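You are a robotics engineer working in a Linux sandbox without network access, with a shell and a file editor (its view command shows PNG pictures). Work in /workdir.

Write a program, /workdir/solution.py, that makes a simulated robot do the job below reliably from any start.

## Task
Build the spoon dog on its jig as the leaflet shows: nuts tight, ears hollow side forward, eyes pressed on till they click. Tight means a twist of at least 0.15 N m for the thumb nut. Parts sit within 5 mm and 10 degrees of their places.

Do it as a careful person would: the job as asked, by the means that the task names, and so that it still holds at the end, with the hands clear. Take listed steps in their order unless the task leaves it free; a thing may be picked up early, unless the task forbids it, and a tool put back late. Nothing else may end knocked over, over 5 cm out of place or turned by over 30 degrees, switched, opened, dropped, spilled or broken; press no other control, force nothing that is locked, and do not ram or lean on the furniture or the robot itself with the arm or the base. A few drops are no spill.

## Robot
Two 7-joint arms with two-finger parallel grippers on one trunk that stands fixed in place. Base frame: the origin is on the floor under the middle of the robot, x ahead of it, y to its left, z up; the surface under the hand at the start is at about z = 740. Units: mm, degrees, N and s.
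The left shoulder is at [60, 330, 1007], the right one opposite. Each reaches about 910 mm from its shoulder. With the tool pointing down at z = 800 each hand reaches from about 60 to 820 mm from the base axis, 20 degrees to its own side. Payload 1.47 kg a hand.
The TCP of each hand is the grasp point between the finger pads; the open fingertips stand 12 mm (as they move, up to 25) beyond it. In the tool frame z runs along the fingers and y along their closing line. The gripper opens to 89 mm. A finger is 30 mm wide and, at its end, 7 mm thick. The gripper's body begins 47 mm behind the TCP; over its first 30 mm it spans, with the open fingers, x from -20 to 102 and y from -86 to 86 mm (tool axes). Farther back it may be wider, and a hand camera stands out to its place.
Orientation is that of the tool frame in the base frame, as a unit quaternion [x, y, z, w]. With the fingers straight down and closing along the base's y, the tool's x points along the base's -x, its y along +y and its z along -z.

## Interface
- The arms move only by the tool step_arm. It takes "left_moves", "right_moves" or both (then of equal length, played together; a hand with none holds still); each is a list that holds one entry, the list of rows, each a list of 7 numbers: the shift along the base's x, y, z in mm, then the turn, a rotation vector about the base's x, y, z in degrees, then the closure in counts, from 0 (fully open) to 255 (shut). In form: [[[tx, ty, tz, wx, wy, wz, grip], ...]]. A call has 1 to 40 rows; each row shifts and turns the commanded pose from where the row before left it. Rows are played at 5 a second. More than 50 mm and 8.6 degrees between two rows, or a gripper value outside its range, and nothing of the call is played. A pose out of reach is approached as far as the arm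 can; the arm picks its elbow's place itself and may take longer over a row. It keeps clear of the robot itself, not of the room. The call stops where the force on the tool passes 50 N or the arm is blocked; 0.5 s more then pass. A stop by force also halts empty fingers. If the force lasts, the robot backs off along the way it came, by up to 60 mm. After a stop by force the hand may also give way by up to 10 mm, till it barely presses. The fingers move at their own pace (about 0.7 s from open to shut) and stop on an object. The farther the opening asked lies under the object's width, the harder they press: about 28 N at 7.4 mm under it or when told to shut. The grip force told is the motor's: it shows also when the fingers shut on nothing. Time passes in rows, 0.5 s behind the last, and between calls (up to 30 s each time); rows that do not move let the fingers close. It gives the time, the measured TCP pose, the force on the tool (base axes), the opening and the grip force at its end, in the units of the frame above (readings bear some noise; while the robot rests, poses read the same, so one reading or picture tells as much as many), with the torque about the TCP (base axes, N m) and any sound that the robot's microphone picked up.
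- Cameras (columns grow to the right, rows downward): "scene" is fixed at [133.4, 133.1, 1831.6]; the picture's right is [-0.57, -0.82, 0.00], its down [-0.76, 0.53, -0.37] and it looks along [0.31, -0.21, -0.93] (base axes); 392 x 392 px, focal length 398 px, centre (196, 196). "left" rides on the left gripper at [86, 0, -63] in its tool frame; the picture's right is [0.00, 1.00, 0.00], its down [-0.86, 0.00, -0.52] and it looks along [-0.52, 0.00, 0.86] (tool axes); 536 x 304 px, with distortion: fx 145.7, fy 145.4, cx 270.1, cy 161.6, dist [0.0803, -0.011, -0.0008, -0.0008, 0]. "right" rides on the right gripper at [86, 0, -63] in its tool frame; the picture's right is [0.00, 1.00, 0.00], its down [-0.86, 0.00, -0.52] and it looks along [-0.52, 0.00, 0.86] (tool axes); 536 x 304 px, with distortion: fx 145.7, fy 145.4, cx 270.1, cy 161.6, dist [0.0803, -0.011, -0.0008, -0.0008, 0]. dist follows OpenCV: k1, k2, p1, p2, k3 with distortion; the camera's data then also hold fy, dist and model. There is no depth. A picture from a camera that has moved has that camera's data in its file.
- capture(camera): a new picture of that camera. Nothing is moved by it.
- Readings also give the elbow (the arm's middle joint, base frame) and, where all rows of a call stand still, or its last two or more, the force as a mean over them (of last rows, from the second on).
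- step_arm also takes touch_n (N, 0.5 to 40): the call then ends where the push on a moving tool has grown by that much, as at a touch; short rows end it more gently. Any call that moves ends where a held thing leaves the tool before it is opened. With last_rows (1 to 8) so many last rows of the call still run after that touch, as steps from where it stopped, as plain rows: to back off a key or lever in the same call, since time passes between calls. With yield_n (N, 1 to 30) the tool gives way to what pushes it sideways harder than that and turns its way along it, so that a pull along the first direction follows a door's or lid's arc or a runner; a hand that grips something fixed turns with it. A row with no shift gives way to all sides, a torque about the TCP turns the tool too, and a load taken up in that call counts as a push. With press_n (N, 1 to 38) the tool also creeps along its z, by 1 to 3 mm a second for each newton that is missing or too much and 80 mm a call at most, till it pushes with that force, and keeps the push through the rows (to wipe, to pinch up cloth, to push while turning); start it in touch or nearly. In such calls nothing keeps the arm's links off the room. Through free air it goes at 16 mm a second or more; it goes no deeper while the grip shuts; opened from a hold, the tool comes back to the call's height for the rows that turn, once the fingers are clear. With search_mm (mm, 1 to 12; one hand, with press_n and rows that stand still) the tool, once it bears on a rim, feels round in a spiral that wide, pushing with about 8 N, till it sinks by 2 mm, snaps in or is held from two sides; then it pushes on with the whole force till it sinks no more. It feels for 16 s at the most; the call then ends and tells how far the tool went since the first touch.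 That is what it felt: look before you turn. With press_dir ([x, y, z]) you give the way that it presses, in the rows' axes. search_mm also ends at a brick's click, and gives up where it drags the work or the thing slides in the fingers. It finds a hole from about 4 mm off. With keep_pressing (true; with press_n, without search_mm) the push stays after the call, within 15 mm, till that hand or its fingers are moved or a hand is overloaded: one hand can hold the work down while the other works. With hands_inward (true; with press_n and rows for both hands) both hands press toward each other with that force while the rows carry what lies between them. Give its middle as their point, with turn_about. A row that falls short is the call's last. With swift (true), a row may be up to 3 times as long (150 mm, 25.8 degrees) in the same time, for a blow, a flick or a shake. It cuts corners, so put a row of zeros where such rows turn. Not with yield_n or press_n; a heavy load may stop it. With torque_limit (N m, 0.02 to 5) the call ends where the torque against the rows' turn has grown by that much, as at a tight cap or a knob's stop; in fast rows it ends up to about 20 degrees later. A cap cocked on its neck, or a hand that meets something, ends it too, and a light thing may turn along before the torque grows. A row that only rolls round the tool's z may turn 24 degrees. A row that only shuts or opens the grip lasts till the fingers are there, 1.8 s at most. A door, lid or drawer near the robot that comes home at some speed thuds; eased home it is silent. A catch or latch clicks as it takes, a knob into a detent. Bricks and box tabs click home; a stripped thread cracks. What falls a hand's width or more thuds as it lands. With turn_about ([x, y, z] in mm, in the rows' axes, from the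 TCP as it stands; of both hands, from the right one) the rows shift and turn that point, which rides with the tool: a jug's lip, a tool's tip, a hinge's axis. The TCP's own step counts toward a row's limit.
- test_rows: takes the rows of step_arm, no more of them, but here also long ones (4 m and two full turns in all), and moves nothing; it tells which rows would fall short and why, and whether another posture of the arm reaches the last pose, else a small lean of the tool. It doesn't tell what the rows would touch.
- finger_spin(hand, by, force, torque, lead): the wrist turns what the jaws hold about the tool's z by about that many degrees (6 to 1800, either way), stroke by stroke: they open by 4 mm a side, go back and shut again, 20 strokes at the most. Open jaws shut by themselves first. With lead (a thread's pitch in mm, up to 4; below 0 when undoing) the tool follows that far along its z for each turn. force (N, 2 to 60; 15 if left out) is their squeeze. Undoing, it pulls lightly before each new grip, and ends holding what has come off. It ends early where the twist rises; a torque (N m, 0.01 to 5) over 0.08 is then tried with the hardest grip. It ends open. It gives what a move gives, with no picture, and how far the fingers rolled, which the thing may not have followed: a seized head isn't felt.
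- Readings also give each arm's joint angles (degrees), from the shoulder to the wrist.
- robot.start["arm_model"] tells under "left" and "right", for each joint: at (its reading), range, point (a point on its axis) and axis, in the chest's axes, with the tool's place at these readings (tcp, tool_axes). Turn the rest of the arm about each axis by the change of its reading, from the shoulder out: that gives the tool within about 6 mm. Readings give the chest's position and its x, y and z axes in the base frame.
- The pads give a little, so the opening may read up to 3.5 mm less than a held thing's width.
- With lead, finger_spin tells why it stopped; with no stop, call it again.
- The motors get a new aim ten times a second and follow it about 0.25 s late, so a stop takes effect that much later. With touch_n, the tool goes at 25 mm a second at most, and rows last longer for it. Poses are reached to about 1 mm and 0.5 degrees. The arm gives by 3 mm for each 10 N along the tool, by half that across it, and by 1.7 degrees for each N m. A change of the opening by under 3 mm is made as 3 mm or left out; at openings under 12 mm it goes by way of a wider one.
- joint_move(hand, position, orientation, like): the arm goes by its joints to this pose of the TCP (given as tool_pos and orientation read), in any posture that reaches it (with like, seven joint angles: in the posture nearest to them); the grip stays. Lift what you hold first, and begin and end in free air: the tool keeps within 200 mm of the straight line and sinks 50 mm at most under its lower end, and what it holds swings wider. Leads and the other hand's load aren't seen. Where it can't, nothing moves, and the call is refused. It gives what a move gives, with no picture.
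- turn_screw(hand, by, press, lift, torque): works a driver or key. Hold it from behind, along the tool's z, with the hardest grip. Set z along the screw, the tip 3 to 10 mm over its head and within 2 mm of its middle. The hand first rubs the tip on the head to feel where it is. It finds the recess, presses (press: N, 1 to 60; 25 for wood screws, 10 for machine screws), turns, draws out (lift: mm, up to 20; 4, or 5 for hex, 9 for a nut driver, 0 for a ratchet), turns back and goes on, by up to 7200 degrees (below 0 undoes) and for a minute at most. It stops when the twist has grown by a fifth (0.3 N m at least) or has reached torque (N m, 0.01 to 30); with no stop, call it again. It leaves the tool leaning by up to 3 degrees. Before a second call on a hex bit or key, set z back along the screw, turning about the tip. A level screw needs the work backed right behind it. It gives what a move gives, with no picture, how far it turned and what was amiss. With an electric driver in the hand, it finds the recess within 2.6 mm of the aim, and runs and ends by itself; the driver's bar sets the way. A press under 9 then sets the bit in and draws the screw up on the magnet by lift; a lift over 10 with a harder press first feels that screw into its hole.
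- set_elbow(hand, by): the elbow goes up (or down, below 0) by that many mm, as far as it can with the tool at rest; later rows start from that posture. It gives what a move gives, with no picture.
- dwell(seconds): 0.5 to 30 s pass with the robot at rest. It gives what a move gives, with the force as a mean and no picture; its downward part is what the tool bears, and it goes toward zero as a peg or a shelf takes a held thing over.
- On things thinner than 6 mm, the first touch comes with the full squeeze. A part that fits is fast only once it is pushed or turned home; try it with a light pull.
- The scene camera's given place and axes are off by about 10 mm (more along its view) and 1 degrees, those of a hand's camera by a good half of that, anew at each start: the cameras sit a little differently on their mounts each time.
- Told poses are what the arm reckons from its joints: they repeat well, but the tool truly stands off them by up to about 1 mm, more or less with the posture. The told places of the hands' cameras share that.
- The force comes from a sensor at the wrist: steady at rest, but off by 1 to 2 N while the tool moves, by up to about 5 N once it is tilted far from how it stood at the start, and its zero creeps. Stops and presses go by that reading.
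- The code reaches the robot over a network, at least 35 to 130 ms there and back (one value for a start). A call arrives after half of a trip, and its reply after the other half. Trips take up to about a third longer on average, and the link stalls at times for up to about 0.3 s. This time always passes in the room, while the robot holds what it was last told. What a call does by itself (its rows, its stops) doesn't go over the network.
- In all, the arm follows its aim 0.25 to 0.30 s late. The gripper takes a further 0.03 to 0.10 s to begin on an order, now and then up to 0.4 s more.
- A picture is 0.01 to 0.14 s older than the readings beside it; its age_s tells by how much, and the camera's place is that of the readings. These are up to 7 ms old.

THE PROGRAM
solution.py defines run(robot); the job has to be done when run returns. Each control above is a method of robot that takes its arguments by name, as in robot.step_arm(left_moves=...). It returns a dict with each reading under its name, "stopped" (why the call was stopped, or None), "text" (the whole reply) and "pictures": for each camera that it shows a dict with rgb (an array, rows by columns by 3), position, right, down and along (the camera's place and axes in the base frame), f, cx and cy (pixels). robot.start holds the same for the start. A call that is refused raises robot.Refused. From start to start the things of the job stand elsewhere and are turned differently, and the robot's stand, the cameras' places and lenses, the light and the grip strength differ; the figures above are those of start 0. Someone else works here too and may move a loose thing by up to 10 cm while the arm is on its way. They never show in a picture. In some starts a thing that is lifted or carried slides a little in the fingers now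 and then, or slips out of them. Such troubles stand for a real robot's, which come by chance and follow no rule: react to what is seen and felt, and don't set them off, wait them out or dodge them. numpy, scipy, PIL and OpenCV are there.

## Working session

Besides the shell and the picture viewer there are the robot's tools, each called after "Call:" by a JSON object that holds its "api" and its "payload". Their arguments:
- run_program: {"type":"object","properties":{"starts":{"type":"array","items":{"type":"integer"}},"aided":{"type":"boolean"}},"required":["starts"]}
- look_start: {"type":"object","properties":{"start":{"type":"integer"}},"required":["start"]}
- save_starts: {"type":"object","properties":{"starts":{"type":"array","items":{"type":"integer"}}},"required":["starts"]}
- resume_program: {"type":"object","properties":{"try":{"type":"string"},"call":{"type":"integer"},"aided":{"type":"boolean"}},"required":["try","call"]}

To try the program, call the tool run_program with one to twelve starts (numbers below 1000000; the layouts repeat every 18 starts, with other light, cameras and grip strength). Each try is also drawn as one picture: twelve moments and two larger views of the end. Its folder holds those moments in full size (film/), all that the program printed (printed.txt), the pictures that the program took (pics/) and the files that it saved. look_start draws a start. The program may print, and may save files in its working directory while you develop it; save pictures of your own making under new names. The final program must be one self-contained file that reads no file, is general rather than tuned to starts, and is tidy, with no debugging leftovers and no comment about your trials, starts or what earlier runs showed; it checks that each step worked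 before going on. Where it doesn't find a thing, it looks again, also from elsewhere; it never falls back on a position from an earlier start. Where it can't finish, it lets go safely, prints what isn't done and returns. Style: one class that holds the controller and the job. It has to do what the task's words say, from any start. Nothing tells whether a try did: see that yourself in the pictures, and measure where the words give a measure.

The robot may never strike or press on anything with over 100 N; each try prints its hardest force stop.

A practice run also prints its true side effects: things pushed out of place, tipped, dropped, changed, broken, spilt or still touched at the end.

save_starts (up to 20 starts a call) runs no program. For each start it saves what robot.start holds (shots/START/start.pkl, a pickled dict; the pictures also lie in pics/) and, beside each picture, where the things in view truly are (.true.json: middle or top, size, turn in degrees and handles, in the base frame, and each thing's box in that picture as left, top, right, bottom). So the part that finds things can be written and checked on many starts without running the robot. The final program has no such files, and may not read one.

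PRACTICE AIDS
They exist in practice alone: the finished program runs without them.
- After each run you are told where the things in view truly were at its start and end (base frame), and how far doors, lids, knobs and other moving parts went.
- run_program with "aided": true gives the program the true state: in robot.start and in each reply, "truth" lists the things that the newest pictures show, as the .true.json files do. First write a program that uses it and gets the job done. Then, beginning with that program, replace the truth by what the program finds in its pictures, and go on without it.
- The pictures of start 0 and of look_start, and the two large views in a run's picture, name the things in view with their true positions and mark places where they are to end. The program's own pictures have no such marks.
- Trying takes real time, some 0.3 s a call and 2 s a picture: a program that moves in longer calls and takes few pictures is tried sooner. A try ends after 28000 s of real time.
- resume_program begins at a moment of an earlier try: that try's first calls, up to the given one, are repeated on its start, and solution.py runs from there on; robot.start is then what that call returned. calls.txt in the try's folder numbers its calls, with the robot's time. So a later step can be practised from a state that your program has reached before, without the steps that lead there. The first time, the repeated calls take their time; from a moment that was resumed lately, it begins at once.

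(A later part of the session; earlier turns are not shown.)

```bash
cd /workdir; sed -n 248,294p src/j_job.py; cat src/i_plan.py
```

```text
        """Lowers the held part over a spot near its seat till it touches or is well in. Tells where it then is."""
        off = self.off_seat(hand, goal)
        rise = max(step.entry + 3.5 - off[2], 4.0 * (off[2] < step.entry + 1.5))
        moves = [(0, 0, rise / 2), (0, 0, rise / 2), (*(spot - off[:2]), 0), (0, 0, 0)]
        self.play(hand, [[*move, 0, 0, 0, self.grip[hand]] for move in moves])
        self.feel(hand, shift(0, 0, step.inside - 4.5 - self.off_seat(hand, goal)[2]) @ self.tool(hand), 3.0, 1.0)
        self.note("  peck", spot, self.off_seat(hand, goal))
        return self.off_seat(hand, goal)

    def find_way_in(self, hand, step, goal):
        """Pecks about over a seat till the held part goes in. A shallow seat is told by the height of its rim."""
        inside, tries = step.inside, []
        if step.finish != "rest":
            aside, sink = {"click": (4.0, 2.5), "screw": (5.0, 1.5)}[step.finish]
            inside = self.peck(hand, step, goal, np.array([0.0, aside]))[2] - sink
        reach = step.play + min(1.6 + 0.8 * self.held[hand].misses, 2.4)
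        for _ in range(12):
            tries.append(self.peck(hand, step, goal, likeliest_hole(np.array(tries), step.play, reach)))
            if tries[-1][2] < inside:
                self.note("  in after", len(tries), step.name, tries[-1])
                return True
        return False

    def lower(self, hand, step, goal):
        """Lowers a part that has gone in onto its seat, working it free where it catches. Tells if it got there,
        or so near that it settles by itself."""
        near = 4.5 if step.kind is TONGUE else 2.8
        for force in (3, 4, 6, 8, 4, 6, 8):
            before = self.off_seat(hand, goal)[2]
            met = self.feel(hand, shift(0, 0, -before - 3.5) @ self.tool(hand), force, 2.0 if before > 8 else 1.0)
            short = self.off_seat(hand, goal)[2]
            self.note("  down", self.off_seat(hand, goal), met, self.readings[hand + "_ft_force"])
            if not met or short < 1.5 or short < near and before - short < 0.4:
                break
            if force == 8:
                self.play(hand, self.still(hand, 3), press_n=7, search_mm=2, press_dir=[0, 0, -1])
                self.note("  search", self.off_seat(hand, goal))
                self.press(hand, 1, 6)
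        return -2.8 < self.off_seat(hand, goal)[2] < near

    def start_thread(self, hand, hanging):
        """Turns a nut on its stud's tip and tells by a light pull whether the thread has caught: the pull is
        stopped, or the dog's weight is added to the force that the nut gave when it hung free."""
        tool, axis = self.tool(hand), shift(middle_of(self.held[hand]))
        turns = (25, 50, 75, 50, 25, 0) if self.joints(hand)[6] < -90 else (-25, -50, -75)
        tools = [axis @ turn(Z, degrees) @ inv(axis) @ tool for degrees in turns]
        self.play(hand, rows_along([tool, *tools], self.grip[hand], 2.0) + self.still(hand))

    # ------------------------------------------------------------ choosing grasps

    def holder(self, thing):
        return next((hand for hand in HANDS if self.held[hand] is thing), None)

    def strain(self, hand, tools):
        """A quick guess at how ill each tool pose suits a hand."""
        way, place = tools[..., :3, 2], tools[..., :3, 3]
        stretch, lean = norm(place - 270 * way - self.arms[hand].point[1]), angle(way, -Z)
        tips = place[..., 2] + 23 * way[..., 2] - 15 * np.abs(tools[..., 2, 0])
        body = place[..., 2] - 70 * way[..., 2] - 45 * np.sqrt(1.001 - way[..., 2] ** 2)
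        fine = (stretch < 745) & (lean < 125) & (np.minimum(tips, body) > TABLE)
        return np.where(fine, (lean / 40) ** 2 + (np.maximum(0, stretch - 660) / 50) ** 2, np.inf)

    def grasp_cost(self, hand, tools, grasps, points, margin, arrives, spins):
        """How tight and awkward it is to come and go with the tool at each pose; infinite if it can't be done."""
        clear = np.zeros(len(tools))
        sites = np.unique(np.column_stack([grasps.width, grasps.centre]), axis=0, return_inverse=True)[1].ravel()
        for site in range(sites.max() + 1):
            free = np.flatnonzero(sites == site)
            width, centre = grasps.width[free[0]], apply(tools[free], 20 * Z[None]).mean((0, 1))
            near = around(points, centre)
            free = free[hand_clearance(tools[free], opening(width), near[norm(near - centre) < 24], margin) >= margin]
            clear[free] = np.inf
            moves = [(opening(width), 0, shift(0, 0, -back)) for back in (0, 25, 50, 75)]
            moves += [(width, rise, np.eye(4)) for rise in (0, 15, 35)[:3 if arrives else 1]]
            moves += [(width + 13, -2, turn(Z, degrees)) for degrees in range(0, 180, 30) if spins and arrives]
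            for gap, rise, move in moves:
                clear[free] = np.minimum(clear[free], self.room(shift(rise * Z) @ tools[free] @ move, gap, near))
                free = free[clear[free] >= margin]
        cost = np.where(clear >= margin, (np.maximum(0, 5 - clear) / 2.5) ** 2, np.inf)
        for move, worst in ((0, np.inf), (30, np.inf), (75, 5.0)):
            free = np.isfinite(cost)
            moved = shift(0, 0, 45) @ tools[free] if arrives and move == 30 else tools[free] @ shift(0, 0, -move)
            cost[free] += np.minimum(self.posture_cost(hand, moved, thinned(points, 12.0))[0] / 3, worst)
        return cost

    def cheapest(self, hand, thing, start=True, goals=None, screwed=False, count=1, limit=30.0, rough=False):
        """The cheapest grasps with which a hand can take a thing where it is, let go of it at one of the goals,
        or both."""
        held = self.held[hand] is thing
        more = (rough_grasps if rough else low_grasps)(thing, self.things) if start and not held else ()
        grasps = together([grasps_of(thing.kind), *more])
        for way in self.shunned:
            if way.hand == hand and way.thing.kind is thing.kind:
                grasps.cost += 1.5 * ((norm(grasps.centre - way.centre) + np.abs(grasps.width - way.width) < 1)
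                                      & (angle(grasps.tool[:, :3, 2], way.tool[:3, 2]) < 20))
        if held:
            grasps = Record(tool=inv(thing.in_hand)[None], cost=np.zeros(1), width=np.array([thing.width]),
                            centre=thing.centre[None], low=np.zeros(1, bool))
        if screwed:
            grasps = some(grasps, along_axis(grasps))
        stations = [thing.pose @ thing.likes] * (start and not held) + [goals] * (goals is not None)
        points = self.obstacles(hand, thing, with_other=False)
        tools = [poses @ grasps.tool[:, None] for poses in stations]
        costs = [self.strain(hand, each) for each in tools]
        sure = [np.full(each.shape, np.inf) for each in costs]
        for side in list(range(len(stations)))[::-1] * (40 if len(grasps.cost) else 0):
            total = np.sort(grasps.cost + sum(each.min(1) for each in sure))
            bound = min(limit, total[min(count, len(total)) - 1] - 0.7)
            hope = costs[side] + (grasps.cost + sum(each.min(1) for each in costs if each is not costs[side]))[:, None]
            open_ = np.flatnonzero((hope < bound) & np.isinf(sure[side]) & (costs[side] < sure[side].min(1)[:, None]))
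            if len(open_):
                at = np.unravel_index(open_[np.argsort(hope.ravel()[open_])[:300]], hope.shape)
                costs[side][at] += self.grasp_cost(hand, tools[side][at], some(grasps, at[0]), points,
                                                   0.3 if held else 1.3, stations[side] is goals, screwed)
                sure[side][at] = costs[side][at]
        total = grasps.cost + sum(each.min(1) for each in sure)
        grasps.cost = total
        return [Record(**vars(some(grasps, at)), hand=hand, thing=thing, then="mount",
                       poses=[poses[each[at].argmin()] for poses, each in zip(stations, sure)])
                for at in np.argsort(total)[:count] if total[at] < limit]

    def free_ground(self, thing):
        """For each cell of the ground, how far it is from the other things and from the table's rim."""
        ground = ground_at(TABLE)
        free = on_table(ground, self.jig, 20) & ~on_slab(ground, self.jig, -25) & (ground[..., 0] < self.jig.pose[0, 3] + 100)
        for each in self.things:
            if each.slab:
                free &= ~on_slab(ground, each)
            elif each is not thing:
                free[ground_cells(apply(each.pose, each.points))] = False
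        return cv2.distanceTransform(np.uint8(free), cv2.DIST_L2, 5) * CELL

    def hands_for(self, thing):
        return [self.holder(thing)] if self.holder(thing) else HANDS

    def places_aside(self, thing, rests):
        """For the three best free spots on the table, the poses in which a thing may be left there."""
        room = self.free_ground(thing)
        spots = ground_at(TABLE)[::6, ::6][room[::6, ::6] > 12]
        poses = np.array([spin @ shift(-apply(rest, thing.middle) * [1, 1, 0]) @ rest for rest in rests for spin in SPINS[::2]])
        shapes = apply(poses, thinned(thing.points, 6 + thing.radius / 4))
        free = np.array([room[ground_cells(shapes + spot)].min(1) for spot in spots]).reshape(-1, len(poses))
        stretch = np.max([norm((spots - arm.point[0])[:, :2]) for arm in self.arms.values()], 0)
        worth = np.percentile(free, 80, axis=1).clip(0, 60) + free.max(1).clip(0, 25)
        worth -= 0.3 * np.maximum(stretch - 580, 0) + 0.3 * np.maximum(330 - spots[:, 0], 0)
        worth -= 0.04 * norm((spots - middle_of(thing))[:, :2])
        worth[free.max(1) < 8] = -np.inf
        for _ in range(3):
            if np.isfinite(worth).any():
                best = worth.argmax()
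                worth[norm(spots - spots[best]) < 60] = -np.inf
                yield shift(spots[best] + Z) @ poses[free[best] >= min(20, 0.7 * free[best].max())]

    def ways_aside(self, thing, rests):
        """Ways to set a thing down on the table in one of these resting poses."""
        for goals, hand in itertools.product(self.places_aside(thing, rests), self.hands_for(thing)):
            for way in self.cheapest(hand, thing, goals=goals):
                way.then = "set down"
                yield way

    def ways_by_table(self, thing, rests, goals, screwed, changes):
        """Ways to a goal that set the thing down and take it anew, with that many more changes of grasp."""
        for way in self.ways_aside(thing, rests):
            lying = make_thing(thing.kind, way.poses[-1])
            if thing.kind in STEADY and lying.pose[2, 2] > 0.9:
                lying.pose = levelled(lying.pose, thing.middle)
            set_down(lying, self.things)
            self.things[self.things.index(thing)] = lying
            way.cost += 3 + min((each.cost for each in self.ways(lying, goals, screwed, changes)), default=np.inf)
            self.things[self.things.index(lying)] = thing
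            yield way

    def meeting(self, giver, gives, takes, middle):
        """The cost and pose of the best place in the air for a thing on which both hands have these grasps."""
        grasps = {giver: gives, other(giver): takes}
        base = pose(Rotation.align_vectors(-Y, grasps["left"][:3, 2] - grasps["right"][:3, 2])[0].as_matrix())
        x, y = self.jig.pose[:2, 3]
        poses = np.array([shift(x - 110, y / 3, z) @ turn(Z, yaw) @ turn(X, roll) @ turn(Y, pitch) @ base @ shift(-middle)
                          for z in (900, 970) for yaw in (-25, 0, 25) for roll in (-25, 0, 25) for pitch in range(0, 360, 30)])
        cost = sum(0.2 * self.strain(hand, poses @ grasp) for hand, grasp in grasps.items()) + (poses[:, 2, 3] - 900) / 150
        poses, cost, joints = poses[np.argsort(cost)[:70]], np.sort(cost)[:70], {}
        points = thinned(np.concatenate([apply(each.pose, each.points) for each in self.things
                                         if each not in self.held.values()] + [TRUNK]), 10.0)
        for hand, grasp in grasps.items():
            awkward, joints[hand] = self.posture_cost(hand, poses @ grasp, points)
            cost += awkward + self.posture_cost(hand, poses @ grasp @ shift(0, 0, -70), points)[0] / 2
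            cost[self.room(poses @ grasp, 30, points) < 24] = np.inf
        cost[self.between_arms(giver, joints[giver], joints[other(giver)]) < 10] = np.inf
        return cost.min(), poses[cost.argmin()]

    def ways_by_air(self, thing, giver, goals, screwed):
        """Ways to a goal that pass the thing from one hand to the other."""
        taking = self.cheapest(other(giver), thing, False, goals, screwed, 150, 9.0)
        giving = self.cheapest(giver, thing, count=300, limit=12.0) if taking else []
        if not giving:
            return
        likes = thing.likes[::3]
        gives, takes = np.array([way.tool for way in giving]), np.array([like @ way.tool for way in taking for like in likes])
        cost = np.add.outer([way.cost for way in giving], np.repeat([way.cost for way in taking], len(likes)))
        cost += (np.maximum(0, 95 - angle(gives[:, None, :3, 2], takes[:, :3, 2])) / 18) ** 2
        order, count = np.argsort(cost, axis=None)[:16000], 0
        for first, second in (np.unravel_index(order[at:at + 800], cost.shape) for at in range(0, len(order), 800)):
            widths = np.array([(giving[a].width, taking[b // len(likes)].width) for a, b in zip(first, second)])
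            between, clear = inv(gives[first]) @ takes[second], np.zeros(len(first))
            for mine, theirs in np.unique(widths, axis=0):
                free = np.flatnonzero((widths == (mine, theirs)).all(1))
                clear[free] = 6.0
                for poses, gap, their_gap in ((between, opening(theirs), mine), (inv(between), opening(mine), theirs),
                                              (between, theirs, mine), (between @ shift(0, 0, -20), opening(theirs), mine)):
                    clear[free] = np.minimum(clear[free], hand_clearance(poses[free], gap, hand_points(round(their_gap)), 6.0))
                    free = free[clear[free] > 1.8]
            total = np.where(clear > 1.8, cost[first, second] + (6 - clear) ** 2 / 6, np.inf)
            for at in np.argsort(total)[:min(3, np.isfinite(total).sum())]:
                way, onward = Record(**vars(giving[first[at]])), taking[second[at] // len(likes)]
                awkward, way.meeting = self.meeting(giver, way.tool, takes[second[at]], thing.middle)
                way.taker = Record(hand=other(giver), tool=takes[second[at]], width=onward.width,
                                   centre=apply(likes[second[at] % len(likes)], onward.centre), low=False, then="mount")
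                way.cost, way.then = total[at] + awkward + 3, "pass"
                count += np.isfinite(awkward)
                yield way
            if count >= 4:
                return

    def ways(self, thing, goals, screwed, changes):
        """Ways to bring a thing to one of the goals with that many changes of grasp."""
        hands, steady = self.hands_for(thing), thing.kind in STEADY
        if changes == 0:
            return [way for hand in hands for way in self.cheapest(hand, thing, True, goals, screwed)]
        if changes == 1:
            ways = [way for hand in hands for way in self.ways_by_air(thing, hand, goals, screwed)]
            count = 4 * (steady or not any(np.isfinite(way.cost) for way in ways))
            return ways + list(itertools.islice(self.ways_by_table(thing, usual_rests(thing), goals, screwed, 0), count))
        ways = [way for aside in itertools.islice(self.places_aside(thing, thing.rests[:1]), int(steady))
                for hand in hands for way in self.ways_by_air(thing, hand, aside, False)]
        for rest in thing.rests[1:4]:
            if not any(np.isfinite(way.cost) for way in ways):
                ways += itertools.islice(self.ways_by_table(thing, [rest], goals, screwed, 1), 1)
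        return ways

    def plan(self, things, step):
        """The cheapest way to bring one of the things to a step's seat. A hold in which mounting has failed
        is soon given up."""
        goals, ways = self.find(step.support).pose @ step.seat @ step.kind.likes, []
        for changes, good, fair in ((0, 3, 16 if self.holder(things[0]) else 9), (1, 14, np.inf), (2, np.inf, np.inf)):
            for thing in things:
                for way in self.ways(thing, goals, step.finish == "screw", changes):
                    way.cost += 8 * thing.misses * (changes == 0)
                    ways.append(way)
                if min((way.cost for way in ways), default=np.inf) < good:
                    break
            best = min(ways, key=lambda way: way.cost, default=None)
            if best and best.cost < fair:
                return best
        return self.way_out(things[0])

    def way_out(self, thing):
        """A way to take a thing anyhow from where it lies ill, and to put it down elsewhere."""
        ways = [way for hand in HANDS for way in self.cheapest(hand, thing, rough=True)] if not self.holder(thing) else []
        if not ways:
            raise Lost(thing, f"there is no way to bring the {thing.name} to its place")
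        way = min(ways, key=lambda way: way.cost)
        way.then = "put down"
        return way
```

```bash
cd /workdir; cat src/f_find.py
```

```text
# ---------------------------------------------------------------- finding things

CELL = 2.5
GROUND = np.stack(np.meshgrid(np.arange(130, 1080, CELL), np.arange(-580, 800, CELL), indexing="ij"), -1)


def ground_at(height):
    return np.dstack([GROUND, np.full(GROUND.shape[:2], height)])


def ground_cells(points):
    """The rows and columns of the ground's cells under points."""
    cells = np.int32((points[..., :2] - GROUND[0, 0]) / CELL + 0.5).clip(0, np.array(GROUND.shape[:2]) - 1)
    return cells[..., 0], cells[..., 1]


def in_sight(picture):
    """The pixels that show the room and not the camera's own hand."""
    mask = np.ones(picture.rgb.shape[:2], np.uint8)
    corners = pixels(picture, apply(inv(picture.mounts[picture.hand]), finger_screen(picture.gap)))
    for triangle in corners[(corners > -999).all((1, 2))]:
        cv2.fillConvexPoly(mask, np.int32(triangle), 0)
    mask[:3] = 0
    mask[int(pixels(picture, apply(inv(picture.mounts[picture.hand]), np.array([[35.0, 0, -44]])))[0, 1]):] = 0
    return cv2.erode(mask, np.ones((7, 7), np.uint8))


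def blend(pictures, maps, points):
    """The mean of the pictures' maps at points in the room, the nearer cameras counting more."""
    total, weight = 0.0, 0.0
    for picture, image in zip(pictures, maps):
        spots = project(picture, points)
        seen = in_frame(picture, spots) * sample(in_sight(picture), spots, cv2.INTER_NEAREST)
        seen = seen * (300 / norm(points - camera(picture)[:3, 3])) ** 2
        total, weight = total + seen * sample(image, spots), weight + seen
    return (total / (weight + 0.05)).astype(np.float32)


def colours(picture):
    """Each pixel's blue against its red, its green against both, and its brightness, as logarithms."""
    red, green, blue = np.log(cv2.GaussianBlur(picture.rgb.astype(np.float32), (0, 0), 0.6) + 6).transpose(2, 0, 1)
    return np.dstack([blue - red, green - (red + blue) / 2, (red + green + blue) / 3])


def best_slab(image, extent, headings, border=15.0):
    """Where, and how well, a rectangle covers the high parts of a map of the ground and little else."""
    (x0, x1), (y0, y1) = extent
    half = int((np.abs(extent).max() * 1.45 + border) / CELL)
    around = np.dstack([*np.mgrid[-half:half + 1, -half:half + 1] * CELL, np.zeros((2 * half + 1,) * 2)])
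    best = (-np.inf, None)
    for degrees in headings:
        x, y, _ = apply(turn(Z, -degrees), around).transpose(2, 0, 1)
        out = np.max([x0 - x, x - x1, y0 - y, y - y1], 0)
        inner, outer = out < 0, (out >= 0) & (out < border)
        match = cv2.filter2D(image, -1, np.float32(inner / inner.sum() - 0.5 * outer / outer.sum()),
                             borderType=cv2.BORDER_CONSTANT)
        at = np.unravel_index(match.argmax(), match.shape)
        if match[at] > best[0]:
            best = (float(match[at]), shift(*GROUND[at], 0) @ turn(Z, degrees))
    return best


def table_colour(picture):
    """The usual colour of the blue table top in a picture."""
    colour = colours(picture)[::2, ::2].reshape(-1, 3)
    return np.median(colour[colour[:, 0] > 0.6 * np.percentile(colour[:, 0], 92)], 0)


def find_jig(pictures):
    """The pose of the dark plate on the blue table, or None."""
    maps = []
    for picture in pictures:
        colour, table = colours(picture), table_colour(picture)
        blue = (colour[..., 0] / table[0]).clip(0, 1)
        dark = (np.abs(colour[..., 0]) < 0.4 * table[0]) & (colour[..., 2] < table[2] + 0.15)
        maps.append(np.float32(dark - 2 * (blue > 0.6)))
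    match, T = best_slab(blend(pictures, maps, ground_at(TABLE + 12)), PLATE, range(-96, -83, 3))
    return shift(0, 0, TABLE + 12) @ T if match > 0.7 else None


def find_leaflet(pictures, jig):
    """The pose of the white sheet that leans behind the jig."""
    white = []
    for picture in pictures:
        colour, table = colours(picture), table_colour(picture)
        white.append(np.float32((np.abs(colour[..., 0]) < 0.4 * table[0]) & (colour[..., 2] > table[2] + 0.2)))
    start = shift(jig.pose[0, 3] + 120, jig.pose[1, 3] - 13, TABLE)
    across = np.linspace(-205, 205, 21)
    lean = turn(Y, 32)
    inner = apply(lean, np.array([[0, y, z] for y in across for z in (4, 10, 16, 40)]
                                 + [[0, y, z] for y in (-205, -200, 200, 205) for z in range(20, 160, 14)]))
    outer = np.array([[x, y, 0] for y in across for x in (-5, -12)])
    outer = np.vstack([outer, apply(lean, np.array([[0, y, z] for y in (-216, 216) for z in range(20, 160, 10)]))])

    def poses(guesses):
        return np.array([start @ shift(x, y, 0) @ turn(Z, degrees) for x, y, degrees in guesses])

    def merit(guesses):
        T = poses(guesses)
        return blend(pictures, white, apply(T, inner)).mean(1) - blend(pictures, white, apply(T, outer)).mean(1)

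    return poses([climb(merit, np.array([30.0, 45.0, 5.0]), 500, 5)])[0]


def on_table(points, jig, margin=0.0):
    (x0, x1), (y0, y1) = TABLE_TOP
    x, y = points[..., 0] - jig.pose[0, 3], points[..., 1] - jig.pose[1, 3]
    return (x > x0 + margin) & (x < x1 - margin) & (y > y0 + margin) & (y < y1 - margin)


def on_slab(points, thing, margin=0.0):
    (x0, x1), (y0, y1) = thing.slab
    x, y, _ = np.moveaxis(apply(inv(thing.pose), points), -1, 0)
    return (x > x0 + margin) & (x < x1 - margin) & (y > y0 + margin) & (y < y1 - margin)


def nearest_pictures(pictures, body, count):
    """The pictures that show most of a body."""
    points = apply(body.pose, body.points[::len(body.points) // 30 + 1])
    worth = []
    for picture in pictures:
        spots = project(picture, points)
        seen = in_frame(picture, spots) * sample(in_sight(picture), spots[None], cv2.INTER_NEAREST)[0]
        worth.append((seen / norm(points - camera(picture)[:3, 3])).mean())
    return [pictures[number] for number in np.argsort(worth)[::-1][:count] if worth[number] > 0]


def find_board(pictures, kind, jig, known):
    """The wooden board of that kind on the table, beside the known ones, or None."""
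    maps = []
    for picture in pictures:
        colour = colours(picture)
        maps.append(np.float32(colour[..., 0] < -0.35) - (colour[..., 0] > 0.2))
    ground = ground_at(TABLE + 10)
    free = np.all([on_table(ground, jig, -30)] + [~on_slab(ground, board, -5) for board in known], 0)
    match, T = best_slab(np.where(free, blend(pictures, maps, ground), np.float32(-1)), kind.slab, range(-120, -59, 2))
    if match < 0.7:
        return None
    board = make_thing(kind, shift(0, 0, TABLE + 10) @ T)
    board.score = fit(nearest_pictures(pictures, board, 5), board, np.array([3, 3, 0.03, 0.01, 0.01, 1.5]))
    return board if board.score > 0.2 else None


def drawn(picture, shapes):
    """The pixels on and close to convex shapes that are given by their corners in the picture."""
    mask = np.zeros(picture.rgb.shape[:2], np.uint8)
    for corners in shapes:
        if corners.min() > -999:
            cv2.fillConvexPoly(mask, np.int32(corners + 0.5), 1)
    return cv2.dilate(mask, cv2.getStructuringElement(cv2.MORPH_ELLIPSE, (5, 5)))


def covered(picture, things):
    """The pixels that these things take up, all but the level tops of slabs."""
    shapes = []
    for thing in things:
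        faces = apply(thing.pose, thing.mesh.faces)
        if thing.slab:
            faces = faces[(thing.mesh.faces[..., 2].max(1) > 1) | ~on_slab(faces, thing, -1).all(1)]
        if thing.kind is not LEAFLET:
            shapes += list(project(picture, faces))
        elif ((spots := project(picture, apply(thing.pose, thing.points))) > -999).any():
            shapes.append(cv2.convexHull(np.float32(spots[spots[:, 0] > -999])))
    return drawn(picture, shapes)


def surfaces(picture, jig, things):
    """For each pixel, 1 where the bare table should show, 2 and more for the slabs' tops, else 0."""
    height, width = picture.rgb.shape[:2]
    ways = rays(picture, np.mgrid[:width, :height].T).reshape(height, width, 3)
    eye = camera(picture)[:3, 3]
    ways = ways / np.maximum(-ways[..., 2:], 0.02)
    on_ground = eye + ways * (eye[2] - TABLE)
    label = on_table(on_ground, jig, 3).astype(np.uint8)
    for number, slab in enumerate(thing for thing in things if thing.slab):
        on_top = eye + ways * (eye[2] - slab.pose[2, 3])
        label[on_slab(on_ground, slab, -1) | on_slab(on_top, slab, -1)] = 0
        label[on_slab(on_top, slab, 1)] = 2 + number
    patch = np.ones((3, 3), np.uint8)
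    return label * (cv2.dilate(label, patch) == cv2.erode(label, patch)) * in_sight(picture) * (1 - covered(picture, things))


def clues(picture, jig, things):
    """For each pixel, how much it looks like steel, brass or black that the known things don't account for,
    and whether that can be told at all."""
    label, colour = surfaces(picture, jig, things), colours(picture)
    usual = colour.copy()
    for number in np.unique(label[label > 0]):
        part = label == number
        plain = np.float32(part & (norm((colour - np.median(colour[part], 0)) * [1, 2, 0.4]) < 0.2))
        sums = cv2.blur(np.dstack([colour * plain[..., None], plain]), (31, 31))[part]
        usual[part] = (sums[:, :3] + 0.02 * np.median(colour[part], 0)) / (sums[:, 3:] + 0.02)
    blue, green, light = np.moveaxis(colour - usual, -1, 0)
    brass = np.minimum(-colour[..., 0] - 0.55, -blue - 0.12) / 0.25
    steel = (np.maximum(np.hypot(blue, 1.5 * green), 0.9 * light) - 0.12) / 0.25
    steel[drawn(picture, project(picture, apply(jig.pose, jig.mesh.edges[jig.mesh.painted]))) > 0] = 0.3
    black = np.minimum((-light - 0.15) / 0.35, (colour[..., 0] + 0.6) / 0.25)
    copper = np.minimum(-0.2 * colour[..., 0] - colour[..., 1] - 0.07, -0.2 * blue - green - 0.04) / 0.08
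    maps = np.dstack([steel.clip(0, 1) * (1 - 0.7 * brass.clip(0, 1)), np.maximum(brass, copper), black, label])
    return (maps.clip(0, 1) * (label > 0)[..., None]).astype(np.float32)


def occupancy(pictures, jig, things, low, high):
    """For each cell of a box in the room, how much the pictures agree that a new thing of each colour is there."""
    axes = [np.arange(a, b, CELL, dtype=np.float32) for a, b in zip(low, high)]
    cells = np.stack(np.meshgrid(*axes, indexing="ij"), -1)
    total = np.zeros((*cells.shape[:3], 4), np.float32)
    for picture in pictures:
        maps, view = clues(picture, jig, things), np.float32(inv(camera(picture)))
        near = np.nonzero(norm(cells[:, :, 0] - np.float32(camera(picture)[:3, 3])) < 420)
        for part in np.array_split(np.transpose(near), len(near[0]) // 8000 + 1) if len(near[0]) else ():
            points = apply(view, cells[tuple(part.T)])
            spots = pixels(picture, points)
            weight = in_frame(picture, spots) * 250 ** 2 / np.maximum(np.einsum("ijk,ijk->ij", points, points), 150 ** 2)
            total[tuple(part.T)] += sample(maps, spots) * weight[..., None]
    return Record(low=np.array(low, float), share=np.moveaxis(total[..., :3] / (total[..., 3:] + 0.35), -1, 0).copy())


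def filled(volume, colour, points):
    """The share of agreeing pictures at points in the room."""
    cells = np.moveaxis((points - volume.low) / CELL, -1, 0)
    return map_coordinates(volume.share[colour], cells, order=1)


def apart(kind, first, second):
    """How far a shape's points lie from where they are in another pose, likes taken as the same."""
    points = kind.points[::len(kind.points) // 40 + 1]
    return norm(apply(first @ kind.likes, points) - apply(second, points)).mean(1).min()


def distinct(kind, rated, count, least):
    """The best of rated poses that differ from each other."""
    chosen = []
    for value, T in sorted(rated, key=lambda guess: -guess[0])[:60 * count]:
        if len(chosen) < count and all(apart(kind, T, earlier) > least for _, earlier in chosen):
            chosen.append((value, T))
    return chosen


def floor_under(points, things, margin=-3.0):
    """The height of the table, or of a slab on it, under points. Beyond the table's edge things may hang lower."""
    height = np.full(points.shape[:-1], TABLE)
    for thing in sorted(things, key=lambda thing: thing.kind is not JIG):
        if thing.kind is JIG:
            height[~on_table(points, thing, -6.0)] -= 50
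        if thing.slab:
            height[on_slab(points, thing, margin)] = thing.pose[2, 3]
    return height


def rough_poses(kind, volume, things, count):
    """The poses in which a shape, lying on the floor, fills most of what the pictures agree on."""
    share = volume.share[kind.colour]
    spread = kind.points[np.unique(np.round(kind.points / (0.06 * kind.radius + 2)), axis=0, return_index=True)[1]]
    spread = np.random.default_rng(0).permutation(spread)[:150]
    anchor = spread[norm(spread[:, None] - spread).clip(0, 12).sum(1).argmin()]
    padded, rated = np.pad(share, 1), []
    for rest in kind.rests:
        rise = TABLE + apply(rest, anchor)[2] - volume.low[2]
        layers = slice(int(max(0, rise - 3) / CELL), int((rise + 17) / CELL) + 1)
        cells = np.argwhere(share[:, :, layers] > 0.35) + [0, 0, layers.start]
        cells = np.int32(cells[np.argsort(-share[tuple(cells.T)])[:8000:1 + len(cells) // 3000]])
        for yaw in range(0, 360, int(np.clip(250 / kind.radius, 4, 30))) if len(cells) else ():
            T = pose((turn(Z, yaw) @ rest)[:3, :3])
            steps, kept = np.int32(np.round(apply(T, spread - anchor) / CELL)) + 1, cells
            for used, keep in ((14, 120), (len(steps), 3)):
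                at = (kept[:, None] + steps[:used]).clip(0, np.int32(padded.shape) - 1)
                merit = padded[at[..., 0], at[..., 1], at[..., 2]].mean(1)
                best = np.argsort(-merit)[:keep]
                kept = kept[best]
            rated += [(value, shift(volume.low + cell * CELL) @ T @ shift(-anchor))
                      for value, cell in zip(merit[best], kept)]
    rated = [closer_pose(kind, volume, things, T, spread) for _, T in distinct(kind, rated, 3 * count, 0.25 * kind.radius + 4)]
    return [T for share, T in distinct(kind, rated, count, 0.1 * kind.radius + 3) if share > 0.33]


def closer_pose(kind, volume, things, T, spread):
    """How well a shape fills the volume in the best pose near that one, and that pose."""
    middle = apply(T, kind.middle)

    def poses(guesses):
        result = np.tile(np.eye(4), (len(guesses), 1, 1))
        result[:, :3, :3], result[:, :3, 3] = Rotation.from_rotvec(guesses[:, 3:], degrees=True).as_matrix(), middle + guesses[:, :3]
        return result @ shift(-middle) @ T

    def merit(guesses):
        points = apply(poses(guesses), spread)
        height = (points[..., 2] - floor_under(points, things)).min(1)
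        return filled(volume, kind.colour, points).mean(1) - 0.02 * np.maximum(np.abs(height - 0.5) - 2, 0)

    best = climb(merit, np.array([3, 3, 4, 5, 5, 5]), 120, 5)[None]
    return merit(best)[0], poses(best)[0]


def set_down(thing, things):
    """Raises or lowers a thing onto the floor."""
    points = apply(thing.pose, thing.points)
    under = points[norm((points - points.mean(0))[:, :2]) < 30]
    lowest = points[points[:, 2] < points[:, 2].min() + 1]
    thing.pose[2, 3] += np.median(floor_under(lowest if len(lowest) > 8 else under, things)) - points[:, 2].min()


def stands(thing):
    """Whether a thing is upright or upside down on a broad base, and so level."""
    return abs(thing.pose[2, 2]) > 0.99 and thing.kind in STEADY


def levelled(T, point):
    """A nearly upright or upside-down pose, made exactly so about one of its points."""
    up, middle = T[:3, 2] * np.sign(T[2, 2]), apply(T, point)
    return shift(middle) @ turn(np.cross(up, Z), angle(up, Z)) @ shift(-middle) @ T


def afloat(thing, things):
    """How far a thing would have to sink before it rests on something, or reaches into the floor."""
    points = apply(thing.pose, thing.points)
    others = np.concatenate([apply(each.pose, each.points) for each in things if each is not thing])
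    slopes = np.array(list(itertools.product((-0.16, -0.08, 0, 0.08, 0.16), repeat=2)))
    heights = points[:, 2] - floor_under(points, things) + slopes @ (points - points.mean(0))[:, :2].T
    above = min(heights.min(1).max(), 3 * cKDTree(others).query(points, distance_upper_bound=12)[0].min() - 2)
    return max(above, (floor_under(points, things, 2.0) - points[:, 2]).max())


def tried(pictures, kind, T, things):
    """A thing fitted from a rough pose, with the score of that fit."""
    thing = make_thing(kind, T)
    doubt = np.array([2, 2, 2, 4, 4, 3])
    if stands(thing):
        thing.pose = levelled(T, kind.middle)
        set_down(thing, things)
        doubt = np.array([2.5, 2.5, 0.7, 0.3, 0.3, 3])
    elif len(kind.likes) > 1:
        doubt = np.array([2, 2, 1, 6, 6, 10])
    thing.score = fit(nearest_pictures(pictures, thing, 5), thing, doubt, things)
    thing.score -= 0.04 * np.clip(afloat(thing, things) - 2, 0, 6)
    points = apply(thing.pose, thing.points)
    height = (points[:, 2] - floor_under(points, things, 2.0)).min()
    thing.pose[2, 3] -= height * (height < 2)
    return thing


def small_things(pictures, kind, volume, things, count, sure):
    """For each spot of a small round kind's colour, the thing of that kind that fits there best. It is taken
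    to be upright where that gives a score above `sure`."""
    size = kind.radius / CELL
    places = volume.low + CELL * np.moveaxis(np.mgrid[:volume.share.shape[1], :volume.share.shape[2], :1][..., 0], 0, -1)
    places[..., 2] = floor_under(places, things) + 1.3 * kind.middle[2]
    share = filled(volume, kind.colour, places)
    spots = gaussian_filter(share, 0.4 * size) - gaussian_filter(share, 1.5 * size)
    peaks = (spots == maximum_filter(spots, int(3 * size))) & (spots > 0.08)
    places = places[peaks][np.argsort(-spots[peaks])[:count + 6]]

    def best_at(place, rests):
        fitted = []
        for rest in rests:
            for yaw in range(0, 360, 360 if abs(rest[2, 2]) > 0.99 else 30):
                thing = make_thing(kind, turn(Z, yaw) @ rest)
                thing.pose[:3, 3] += place - middle_of(thing)
                set_down(thing, things)
                fitted.append(tried(pictures, kind, thing.pose, things))
        return max(fitted, key=lambda thing: thing.score)

    result = [best_at(place, kind.rests[:1]) for place in places]
    if sum(thing.score > sure for thing in result) < count and len(kind.rests) > 1:
        for place, upright in list(zip(places, result))[:count + 1]:
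            if upright.score <= sure:
                result.append(best_at(place, kind.rests[1:4]))
                result[-1].score -= 0.03
    return result


def find_parts(pictures, jig, things, kinds, low, high, lowest_score, sure=0.58):
    """Things of these kinds (one for each time a kind is named) in a box of the room, as far as they are found,
    and the doubtful finds."""
    volume, found, wanted = occupancy(pictures, jig, things, low, high), [], list(kinds)
    for least in (0.48, lowest_score):
        rated, doubtful = [], []
        for kind in {kind.name: kind for kind in wanted}.values():
            if len(kind.likes) > 1:
                rated += small_things(pictures, kind, volume, things + found, wanted.count(kind), sure)
            else:
                rated += [tried(pictures, kind, T, things + found) for T in rough_poses(kind, volume, things, 6)]
        for thing in sorted(rated, key=lambda thing: -thing.score):
            points = apply(thing.pose, thing.points)
            taken = [apply(each.pose, each.points) for each in things + found]
            overlap = (cKDTree(np.concatenate(taken)).query(points, distance_upper_bound=3)[0] < 3).mean()
            if overlap > 0.25 or thing.kind not in wanted:
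                continue
            if thing.score < least:
                doubtful.append(thing)
            else:
                wanted.remove(thing.kind)
                found.append(thing)
                near = np.zeros(volume.share.shape[1:], bool)
                near[tuple(np.int32((points - volume.low) / CELL + 0.5).clip(0, np.array(near.shape) - 1).T)] = True
                volume.share[:, maximum_filter(near, 7)] = 0
    return found, doubtful


def reconsidered(pictures, jig, thing, others):
    """A thing in the pose, of all that it may have about its place, that the pictures bear out best."""
    reach = 25 + 1.7 * thing.radius
    low, high = (np.append(middle_of(thing)[:2] + side * reach, TABLE + rise) for side, rise in ((-1, -2), (1, TALLEST_PART + 16)))
    found = find_parts(pictures, jig, others, [thing.kind], low, high, 0.27, 1.0)[0]
    best = max([tried(pictures, thing.kind, thing.pose, others)] + found, key=lambda thing: thing.score)
    long = np.linalg.eigh(np.cov(thing.points.T))[1][:, 2]
    way, guesses = best.pose[:3, :3] @ long, []
    for rest, flip in itertools.product(thing.rests if len(thing.likes) == 1 else (), (0, 180)):
        lies = rest[:3, :3] @ long
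        guess = make_thing(thing.kind, turn(Z, flip + np.degrees(np.arctan2(way[1], way[0]) - np.arctan2(lies[1], lies[0]))) @ rest)
        guess.pose[:3, 3] += middle_of(best) - middle_of(guess)
        set_down(guess, others)
        guesses.append(tried(pictures, thing.kind, tried(pictures, thing.kind, guess.pose, others).pose, others))
    return max([best] + guesses, key=lambda thing: thing.score)
```

```bash
cd /workdir; cat src/a_head.py src/b_mesh.py src/c_hand.py
```

```text
"""Builds the spoon dog on its jig with both arms.

Parts are found and measured by fitting the edges of their models to the hand cameras' pictures.
Lengths are in mm and poses are 4 x 4 matrices. The dog's axes, which all part models share, have
x toward the tail, y to the dog's right and z up.
"""
import contextlib
import functools
import itertools
from types import SimpleNamespace

import cv2
import numpy as np
from scipy.ndimage import gaussian_filter, map_coordinates, maximum_filter
from scipy.spatial import ConvexHull, cKDTree
from scipy.spatial.transform import Rotation, Slerp

HANDS = ("left", "right")
X, Y, Z = np.eye(3)
Record = type("Record", (SimpleNamespace,), {"__eq__": object.__eq__, "__ne__": object.__ne__, "__hash__": object.__hash__})


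# ---------------------------------------------------------------- poses

def pose(rotation=np.eye(3), place=(0, 0, 0)):
    result = np.eye(4)
    result[:3, :3], result[:3, 3] = rotation, place
    return result


def shift(*place):
    return pose(place=np.ravel(place))


def turn(axis, degrees):
    return pose(Rotation.from_rotvec(np.radians(degrees) * unit(axis)).as_matrix())


def twist(step):
    """The pose of a shift and a rotation vector (radians)."""
    return pose(Rotation.from_rotvec(step[3:]).as_matrix(), step[:3])


def untwist(T):
    return np.concatenate([T[:3, 3], Rotation.from_matrix(T[:3, :3]).as_rotvec()])


def inv(T):
    return np.linalg.inv(T)


def apply(T, points):
    """Points under one pose, or under each of a stack of poses."""
    if T.ndim == 2:
        return points @ T[:3, :3].T + T[:3, 3]
    return points @ T[:, :3, :3].transpose(0, 2, 1) + T[:, None, :3, 3]


def norm(vectors):
    return np.linalg.norm(vectors, axis=-1)


def unit(vectors):
    vectors = np.asarray(vectors, float)
    return vectors / (norm(vectors)[..., None] + 1e-12)


def angle(a, b):
    return np.degrees(np.arccos(np.clip((unit(a) * unit(b)).sum(-1), -1, 1)))


def turned(T):
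    """How far a pose turns, in degrees."""
    return np.degrees(norm(untwist(T)[3:]))


def heading(T):
    return np.degrees(np.arctan2(T[1, 0], T[0, 0]))


# ---------------------------------------------------------------- meshes

def loft(rings, closed=False):
    """A skin over rings of points that run anticlockwise about the way from ring to ring."""
    rings = np.asarray(rings, float)
    if closed:
        rings = np.concatenate([rings, rings[:1]])
    else:
        ends = np.repeat(rings[[0, -1]].mean(1, keepdims=True), rings.shape[1], 1)
        rings = np.concatenate([ends[:1], rings, ends[1:]])
    after = np.roll(rings, -1, 1)
    a, b, c, d = rings[:-1], after[:-1], after[1:], rings[1:]
    normal = unit(np.cross(c - a, d - b))
    first = 0 if closed else 1
    edges = [np.stack([a, b], 2)[first:], np.stack([a, d], 2)]
    sides = [np.stack([np.roll(normal, 1, 0), normal], 2)[first:], np.stack([np.roll(normal, 1, 1), normal], 2)]
    edges, sides = (np.concatenate([part.reshape(-1, 2, 3) for part in both]) for both in (edges, sides))
    real = (norm(sides).min(1) > 0.5) & (angle(sides[:, 0], sides[:, 1]) > 0.2)
    faces = np.concatenate([np.stack([a, b, c], 2), np.stack([a, c, d], 2)]).reshape(-1, 3, 3)
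    faces = faces[norm(np.cross(faces[:, 1] - faces[:, 0], faces[:, 2] - faces[:, 0])) > 1e-6]
    return Record(faces=faces, edges=edges[real], sides=sides[real], painted=np.zeros(real.sum(), bool))


def circle(count):
    around = (np.arange(count) + 0.5) * 2 * np.pi / count
    return np.column_stack([np.cos(around), np.sin(around), 0 * around])


def lathe(profile, x=0.0, y=0.0, closed=False):
    """A turned shape from (diameter, height) pairs."""
    count = 24 if max(width for width, _ in profile) > 10 else 12
    ring = circle(count) / np.sqrt(np.cos(np.pi / count))
    return loft([ring * width / 2 + [x, y, z] for width, z in profile], closed)


def block(profile, x=0.0, y=0.0, closed=False):
    """A square-cornered shape from (length, width, height) triples."""
    ring = circle(4) * np.sqrt(2)
    return loft([ring * [length / 2, width / 2, 0] + [x, y, z] for length, width, z in profile], closed)


def box(x, y, z):
    return block([(x[1] - x[0], y[1] - y[0], height) for height in sorted(z)], np.mean(x), np.mean(y))


def tube(outer, inner, z, x=0.0, y=0.0):
    return lathe([(inner, z[0]), (outer, z[0]), (outer, z[1]), (inner, z[1])], x, y, closed=True)


def socket(outer, inner, z, x=0.0, y=0.0):
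    return block([(*inner, z[0]), (*outer, z[0]), (*outer, z[1]), (*inner, z[1])], x, y, closed=True)


def strip(stations, thickness):
    """A flat handle through (x, y, z, width) stations, its width along y."""
    stations = np.asarray(stations, float)
    along = unit(np.gradient(stations[:, :3] * [1, 0, 1], axis=0))
    corners = circle(4) * np.sqrt(2) / 2
    return loft([point[:3] + corners[:, :1] * Y * point[3] + corners[:, 1:2] * np.cross(way, Y) * thickness
                 for point, way in zip(stations, along)])


def bowl(length, width, depth, wall=1.0):
    """A spoon's bowl, dome up, with the middle of its rim at the origin and its tip toward -x."""
    ring = circle(32)
    ring[:, 1] *= 1 + 0.175 * ring[:, 0]
    ring *= [length / 2, width / 2, 0]
    sizes = np.array([1.0, 0.9, 0.75, 0.55, 0.3])
    heights = (depth - wall) * (1 - sizes ** 2)
    inside = [ring * size + Z * height for size, height in zip(sizes[::-2], heights[::-2])]
    return loft(inside + [ring * size + Z * (height + wall) for size, height in zip(sizes, heights)])


def paint(points):
    """A thin light line on a level face."""
    edges = np.stack([points, np.roll(points, -1, 0)], 1)
    return Record(faces=np.zeros((0, 3, 3)), edges=edges, sides=np.tile(Z, (len(edges), 2, 1)),
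                  painted=np.ones(len(edges), bool))


def moved(T, mesh):
    faces = apply(T, mesh.faces)
    return Record(faces=faces if np.linalg.det(T) > 0 else faces[:, ::-1], edges=apply(T, mesh.edges),
                  sides=mesh.sides @ T[:3, :3].T, painted=mesh.painted)


def join(*meshes):
    return Record(**{key: np.concatenate([getattr(mesh, key) for mesh in meshes])
                     for key in ("faces", "edges", "sides", "painted")})


def scatter(mesh, spacing):
    """Points all over a mesh, about that far apart."""
    faces = mesh.faces
    area = norm(np.cross(faces[:, 1] - faces[:, 0], faces[:, 2] - faces[:, 0])) / 2
    chance = np.random.default_rng(0)
    count = int(5 * area.sum() / spacing ** 2) + 1
    picked = faces[chance.choice(len(faces), count, p=area / area.sum())]
    inner = (chance.dirichlet([0.6] * 3, count)[..., None] * picked).sum(1)
    points = np.concatenate([faces.reshape(-1, 3), inner])
    return points[np.unique(np.round(points / spacing), axis=0, return_index=True)[1]]


# ---------------------------------------------------------------- the hand

OPEN = 88.9
BOTH_FINGERS = (np.eye(4), turn(Z, 180))


def finger_tip(gap):
    """How far the fingertips stand beyond the TCP."""
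    return np.sqrt(56.3 ** 2 - ((gap - 17) / 2) ** 2) - 31.6


def counts(gap):
    return float(np.clip(255 * (1 - gap / OPEN), 0, 255))


def finger_mesh(gap):
    tip, inner = finger_tip(gap) - 0.3, gap / 2
    pad = block([(29.4, 7.2, tip - 40), (29.4, 7.2, tip - 1.5), (26.4, 7.2, tip)], 0, inner + 3.6)
    finger = join(pad, box((-7.6, 7.6), (inner + 1, inner + 13.6), (tip - 42, tip - 10)))
    return join(*(moved(side, finger) for side in BOTH_FINGERS))


@functools.lru_cache(maxsize=None)
def finger_screen(gap, pads=True):
    """The triangles with which a hand hides things from its camera."""
    tip, inner = finger_tip(gap), gap / 2
    finger = box((-16, 16), (inner - 2, inner + 24), (tip - 56, tip - 34))
    if pads:
        finger = join(finger, box((-15.7, 15.7), (inner - 0.5, inner + 8), (tip - 42, tip + 0.7)),
                      box((-8.6, 8.6), (inner + 1, inner + 14.6), (tip - 42, tip - 9)))
    return join(*(moved(side, finger) for side in BOTH_FINGERS)).faces


def hand_boxes(gap):
    """The low and high corners of boxes that hold the half of the hand at y > 0, with room to spare
    round all but the finger."""
    tip, inner = finger_tip(gap), gap / 2
    boxes = np.array([[-15, inner, tip - 42, 15, inner + 7.3, tip],
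                      [-8, inner, tip - 42, 8, inner + 13.7, tip - 10],
                      [-18, -1, tip - 58, 18, inner + 25, tip - 39],
                      [-22, -1, -105, 22, min(inner + 54, 92), tip - 50],
                      [-40, -1, -155, 40, 56, -43],
                      [30, -1, -122, 110, 21, -53],
                      [-57, -1, -127, 0, 30, -70],
                      [-52, -1, -265, 52, 52, -150]], np.float32)
    return boxes[:, :3], boxes[:, 3:]


def hand_distance(points, gap):
    """How far points in the tool's axes are from the hand; below zero inside it."""
    low, high = hand_boxes(gap)
    points = np.array(points, np.float32)
    points[:, 1] = np.abs(points[:, 1])
    nearest = np.full(len(points), np.inf, np.float32)
    for a, b in zip(low, high):
        out = np.maximum(a - points, points - b)
        over = np.maximum(out, 0)
        depth = np.maximum(np.maximum(out[:, 0], out[:, 1]), out[:, 2])
        nearest = np.minimum(nearest, np.sqrt(np.einsum("ij,ij->i", over, over)) + np.minimum(depth, 0))
    return nearest


def hand_clearance(tools, gap, points, most=25.0):
    """For each tool pose, how near the hand comes to any of the points."""
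    clear = np.full(len(tools), most)
    if not len(points) or not len(tools):
        return clear
    low, high = hand_boxes(gap)
    low, high = low.min(0) - most, high.max(0) + most
    low[1] = -high[1]
    points = points.astype(np.float32)
    for group in np.array_split(np.arange(len(tools)), len(tools) * len(points) // 400000 + 1):
        local = apply(inv(tools[group]).astype(np.float32), points)
        inside = np.ones(local.shape[:2], bool)
        for axis in range(3):
            inside &= (local[..., axis] > low[axis]) & (local[..., axis] < high[axis])
        np.minimum.at(clear, group[np.nonzero(inside)[0]], hand_distance(local[inside], gap))
    return clear


@functools.lru_cache(maxsize=None)
def hand_points(gap):
    """Points along the edges of the hand's boxes."""
    points = []
    for number, (low, high) in enumerate(zip(*hand_boxes(gap))):
        steps = np.ceil((high - low) / (6 if number < 2 else 16)).astype(int)
        nodes = np.array(list(itertools.product(*(range(count + 1) for count in steps))))
        points.append(low + (high - low) * nodes[(nodes % steps == 0).sum(1) > 1] / steps)
    points = np.concatenate(points)
    return np.concatenate([points, points * [1, -1, 1]])


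# ---------------------------------------------------------------- the arm

REST_POSTURE = np.array([-25.0, -30, 0, 125, 0, 85, 0])
TRUNK = np.array([[70.0, y, z] for y in range(-150, 151, 30) for z in range(700, 1100, 30)])
LINK_BALLS = [(1, 3, 0.0, 85), (1, 3, 0.35, 80), (1, 3, 0.7, 85), (3, 5, 0.0, 100), (3, 5, 0.25, 85),
              (3, 5, 0.5, 85), (3, 5, 0.75, 90), (3, 5, 1.0, 90), (5, 6, 0.7, 70), (5, 6, 1.0, 55)]


def make_arm(model, chest):
    axis = unit(model["axis"])
    cross = np.cross(axis[:, None], np.eye(3)).transpose(0, 2, 1)
    rotation = Rotation.from_matrix(np.transpose(model["tool_axes"])).as_matrix()
    return Record(axis=axis, cross=cross, cross2=cross @ cross, point=np.add(model["point"], chest),
                  at=np.array(model["at"], float), limits=np.array(model["range"], float).T,
                  tool=pose(rotation, np.add(model["tcp"], chest)))


def forward(arm, joints):
    """The tool's pose and each joint's place and axis, for a stack of postures."""
    change = np.radians(joints - arm.at)[..., None, None]
    turns = np.eye(3) + np.sin(change) * arm.cross + (1 - np.cos(change)) * arm.cross2
    rotation, place = np.tile(np.eye(3), (len(joints), 1, 1)), 0.0
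    points, axes = np.empty((2, len(joints), 7, 3))
    for number in range(7):
        points[:, number], axes[:, number] = rotation @ arm.point[number] + place, rotation @ arm.axis[number]
        rotation = rotation @ turns[:, number]
        place = points[:, number] - rotation @ arm.point[number]
    tools = np.tile(np.eye(4), (len(joints), 1, 1))
    tools[:, :3, :3], tools[:, :3, 3] = rotation @ arm.tool[:3, :3], rotation @ arm.tool[:3, 3] + place
    return tools, points, axes


def inverse(arm, tools, seed=None, steps=24):
    """Elbow-up postures for a stack of tool poses, and how awkward each is (infinite out of reach)."""
    low, high = arm.limits.copy()
    low[3] = 32
    if seed is None:
        wrist = tools[:, :3, 3] - 250 * tools[:, :3, 2] - arm.point[0]
        seed = np.tile([0.0, 10, 0, 105, 0, 60, 0], (len(tools), 1))
        seed[:, 0] = np.degrees(np.arctan2(wrist[:, 1], wrist[:, 0])) * arm.axis[0, 2]
    joints = np.array(np.broadcast_to(seed, (len(tools), 7)))
    for step in range(steps + 1):
        now, points, axes = forward(arm, joints)
        off = Rotation.from_matrix(tools[:, :3, :3] @ now[:, :3, :3].transpose(0, 2, 1)).as_rotvec()
        miss = np.hstack([(tools[:, :3, 3] - now[:, :3, 3]) / 300, off])[..., None]
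        if step == steps:
            break
        gain = np.concatenate([np.cross(axes, now[:, None, :3, 3] - points) / 300, axes], 2)
        ease = -0.2 * ((2 * joints - low - high) / (high - low)) ** 9 - np.radians(joints) * [0, 0, 0.1, 0, 0.03, 0, 0]
        ease = ease[..., None] * (3 < step < steps - 5)
        firmness = gain.transpose(0, 2, 1) @ gain + 1e-3 * np.eye(6)
        change = (ease + gain @ np.linalg.solve(firmness, miss - gain.transpose(0, 2, 1) @ ease))[..., 0]
        roll = change[:, 6]
        change[:, :6] /= np.maximum(1, np.abs(change[:, :6]).max(1, keepdims=True) / 0.5)
        if step == 0:
            change[:, :6] *= np.abs(roll[:, None]) < 0.5
        joints += np.degrees(change)
        joints[:, 6] = (joints[:, 6] + 180) % 360 - 180
        joints = np.clip(joints, low + 1, high - 1)
    room = np.minimum(joints - low, high - joints).min(1)
    awkward = 2 * (np.maximum(0, 30 - room) / 22) ** 2 + (joints[:, 2] / 60) ** 2 + (joints[:, 4] / 110) ** 2
    return joints, np.where((norm(miss[..., 0]) < 0.004) & (room > 8), awkward, np.inf)


def link_balls(arm, joints):
    """The middles and radii of balls that hold the arm's links."""
    points = forward(arm, joints)[1]
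    middles = [points[:, a] * (1 - share) + points[:, b] * share for a, b, share, _ in LINK_BALLS]
    return np.stack(middles, 1), np.array([radius for *_, radius in LINK_BALLS])


def rows_along(tools, grip, stride, swing=8.0):
    """Rows for step_arm that lead through the poses in steps of at most that many mm and degrees."""
    tools = np.array(tools)
    turns = Rotation.from_matrix(tools[:, :3, :3])
    length = np.maximum(norm(np.diff(tools[:, :3, 3], axis=0)) / stride,
                        np.degrees((turns[1:] * turns[:-1].inv()).magnitude()) / swing)
    marks = np.concatenate([[0], np.cumsum(length + 1e-6)])
    stops = np.linspace(0, marks[-1], int(marks[-1]) + 2)
    places = np.column_stack([np.interp(stops, marks, tools[:, axis, 3]) for axis in range(3)])
    turns = Slerp(marks, turns)(stops)
    steps = np.hstack([np.diff(places, axis=0), (turns[1:] * turns[:-1].inv()).as_rotvec(degrees=True)])
    return [[*step, grip] for step in steps.tolist()]
```

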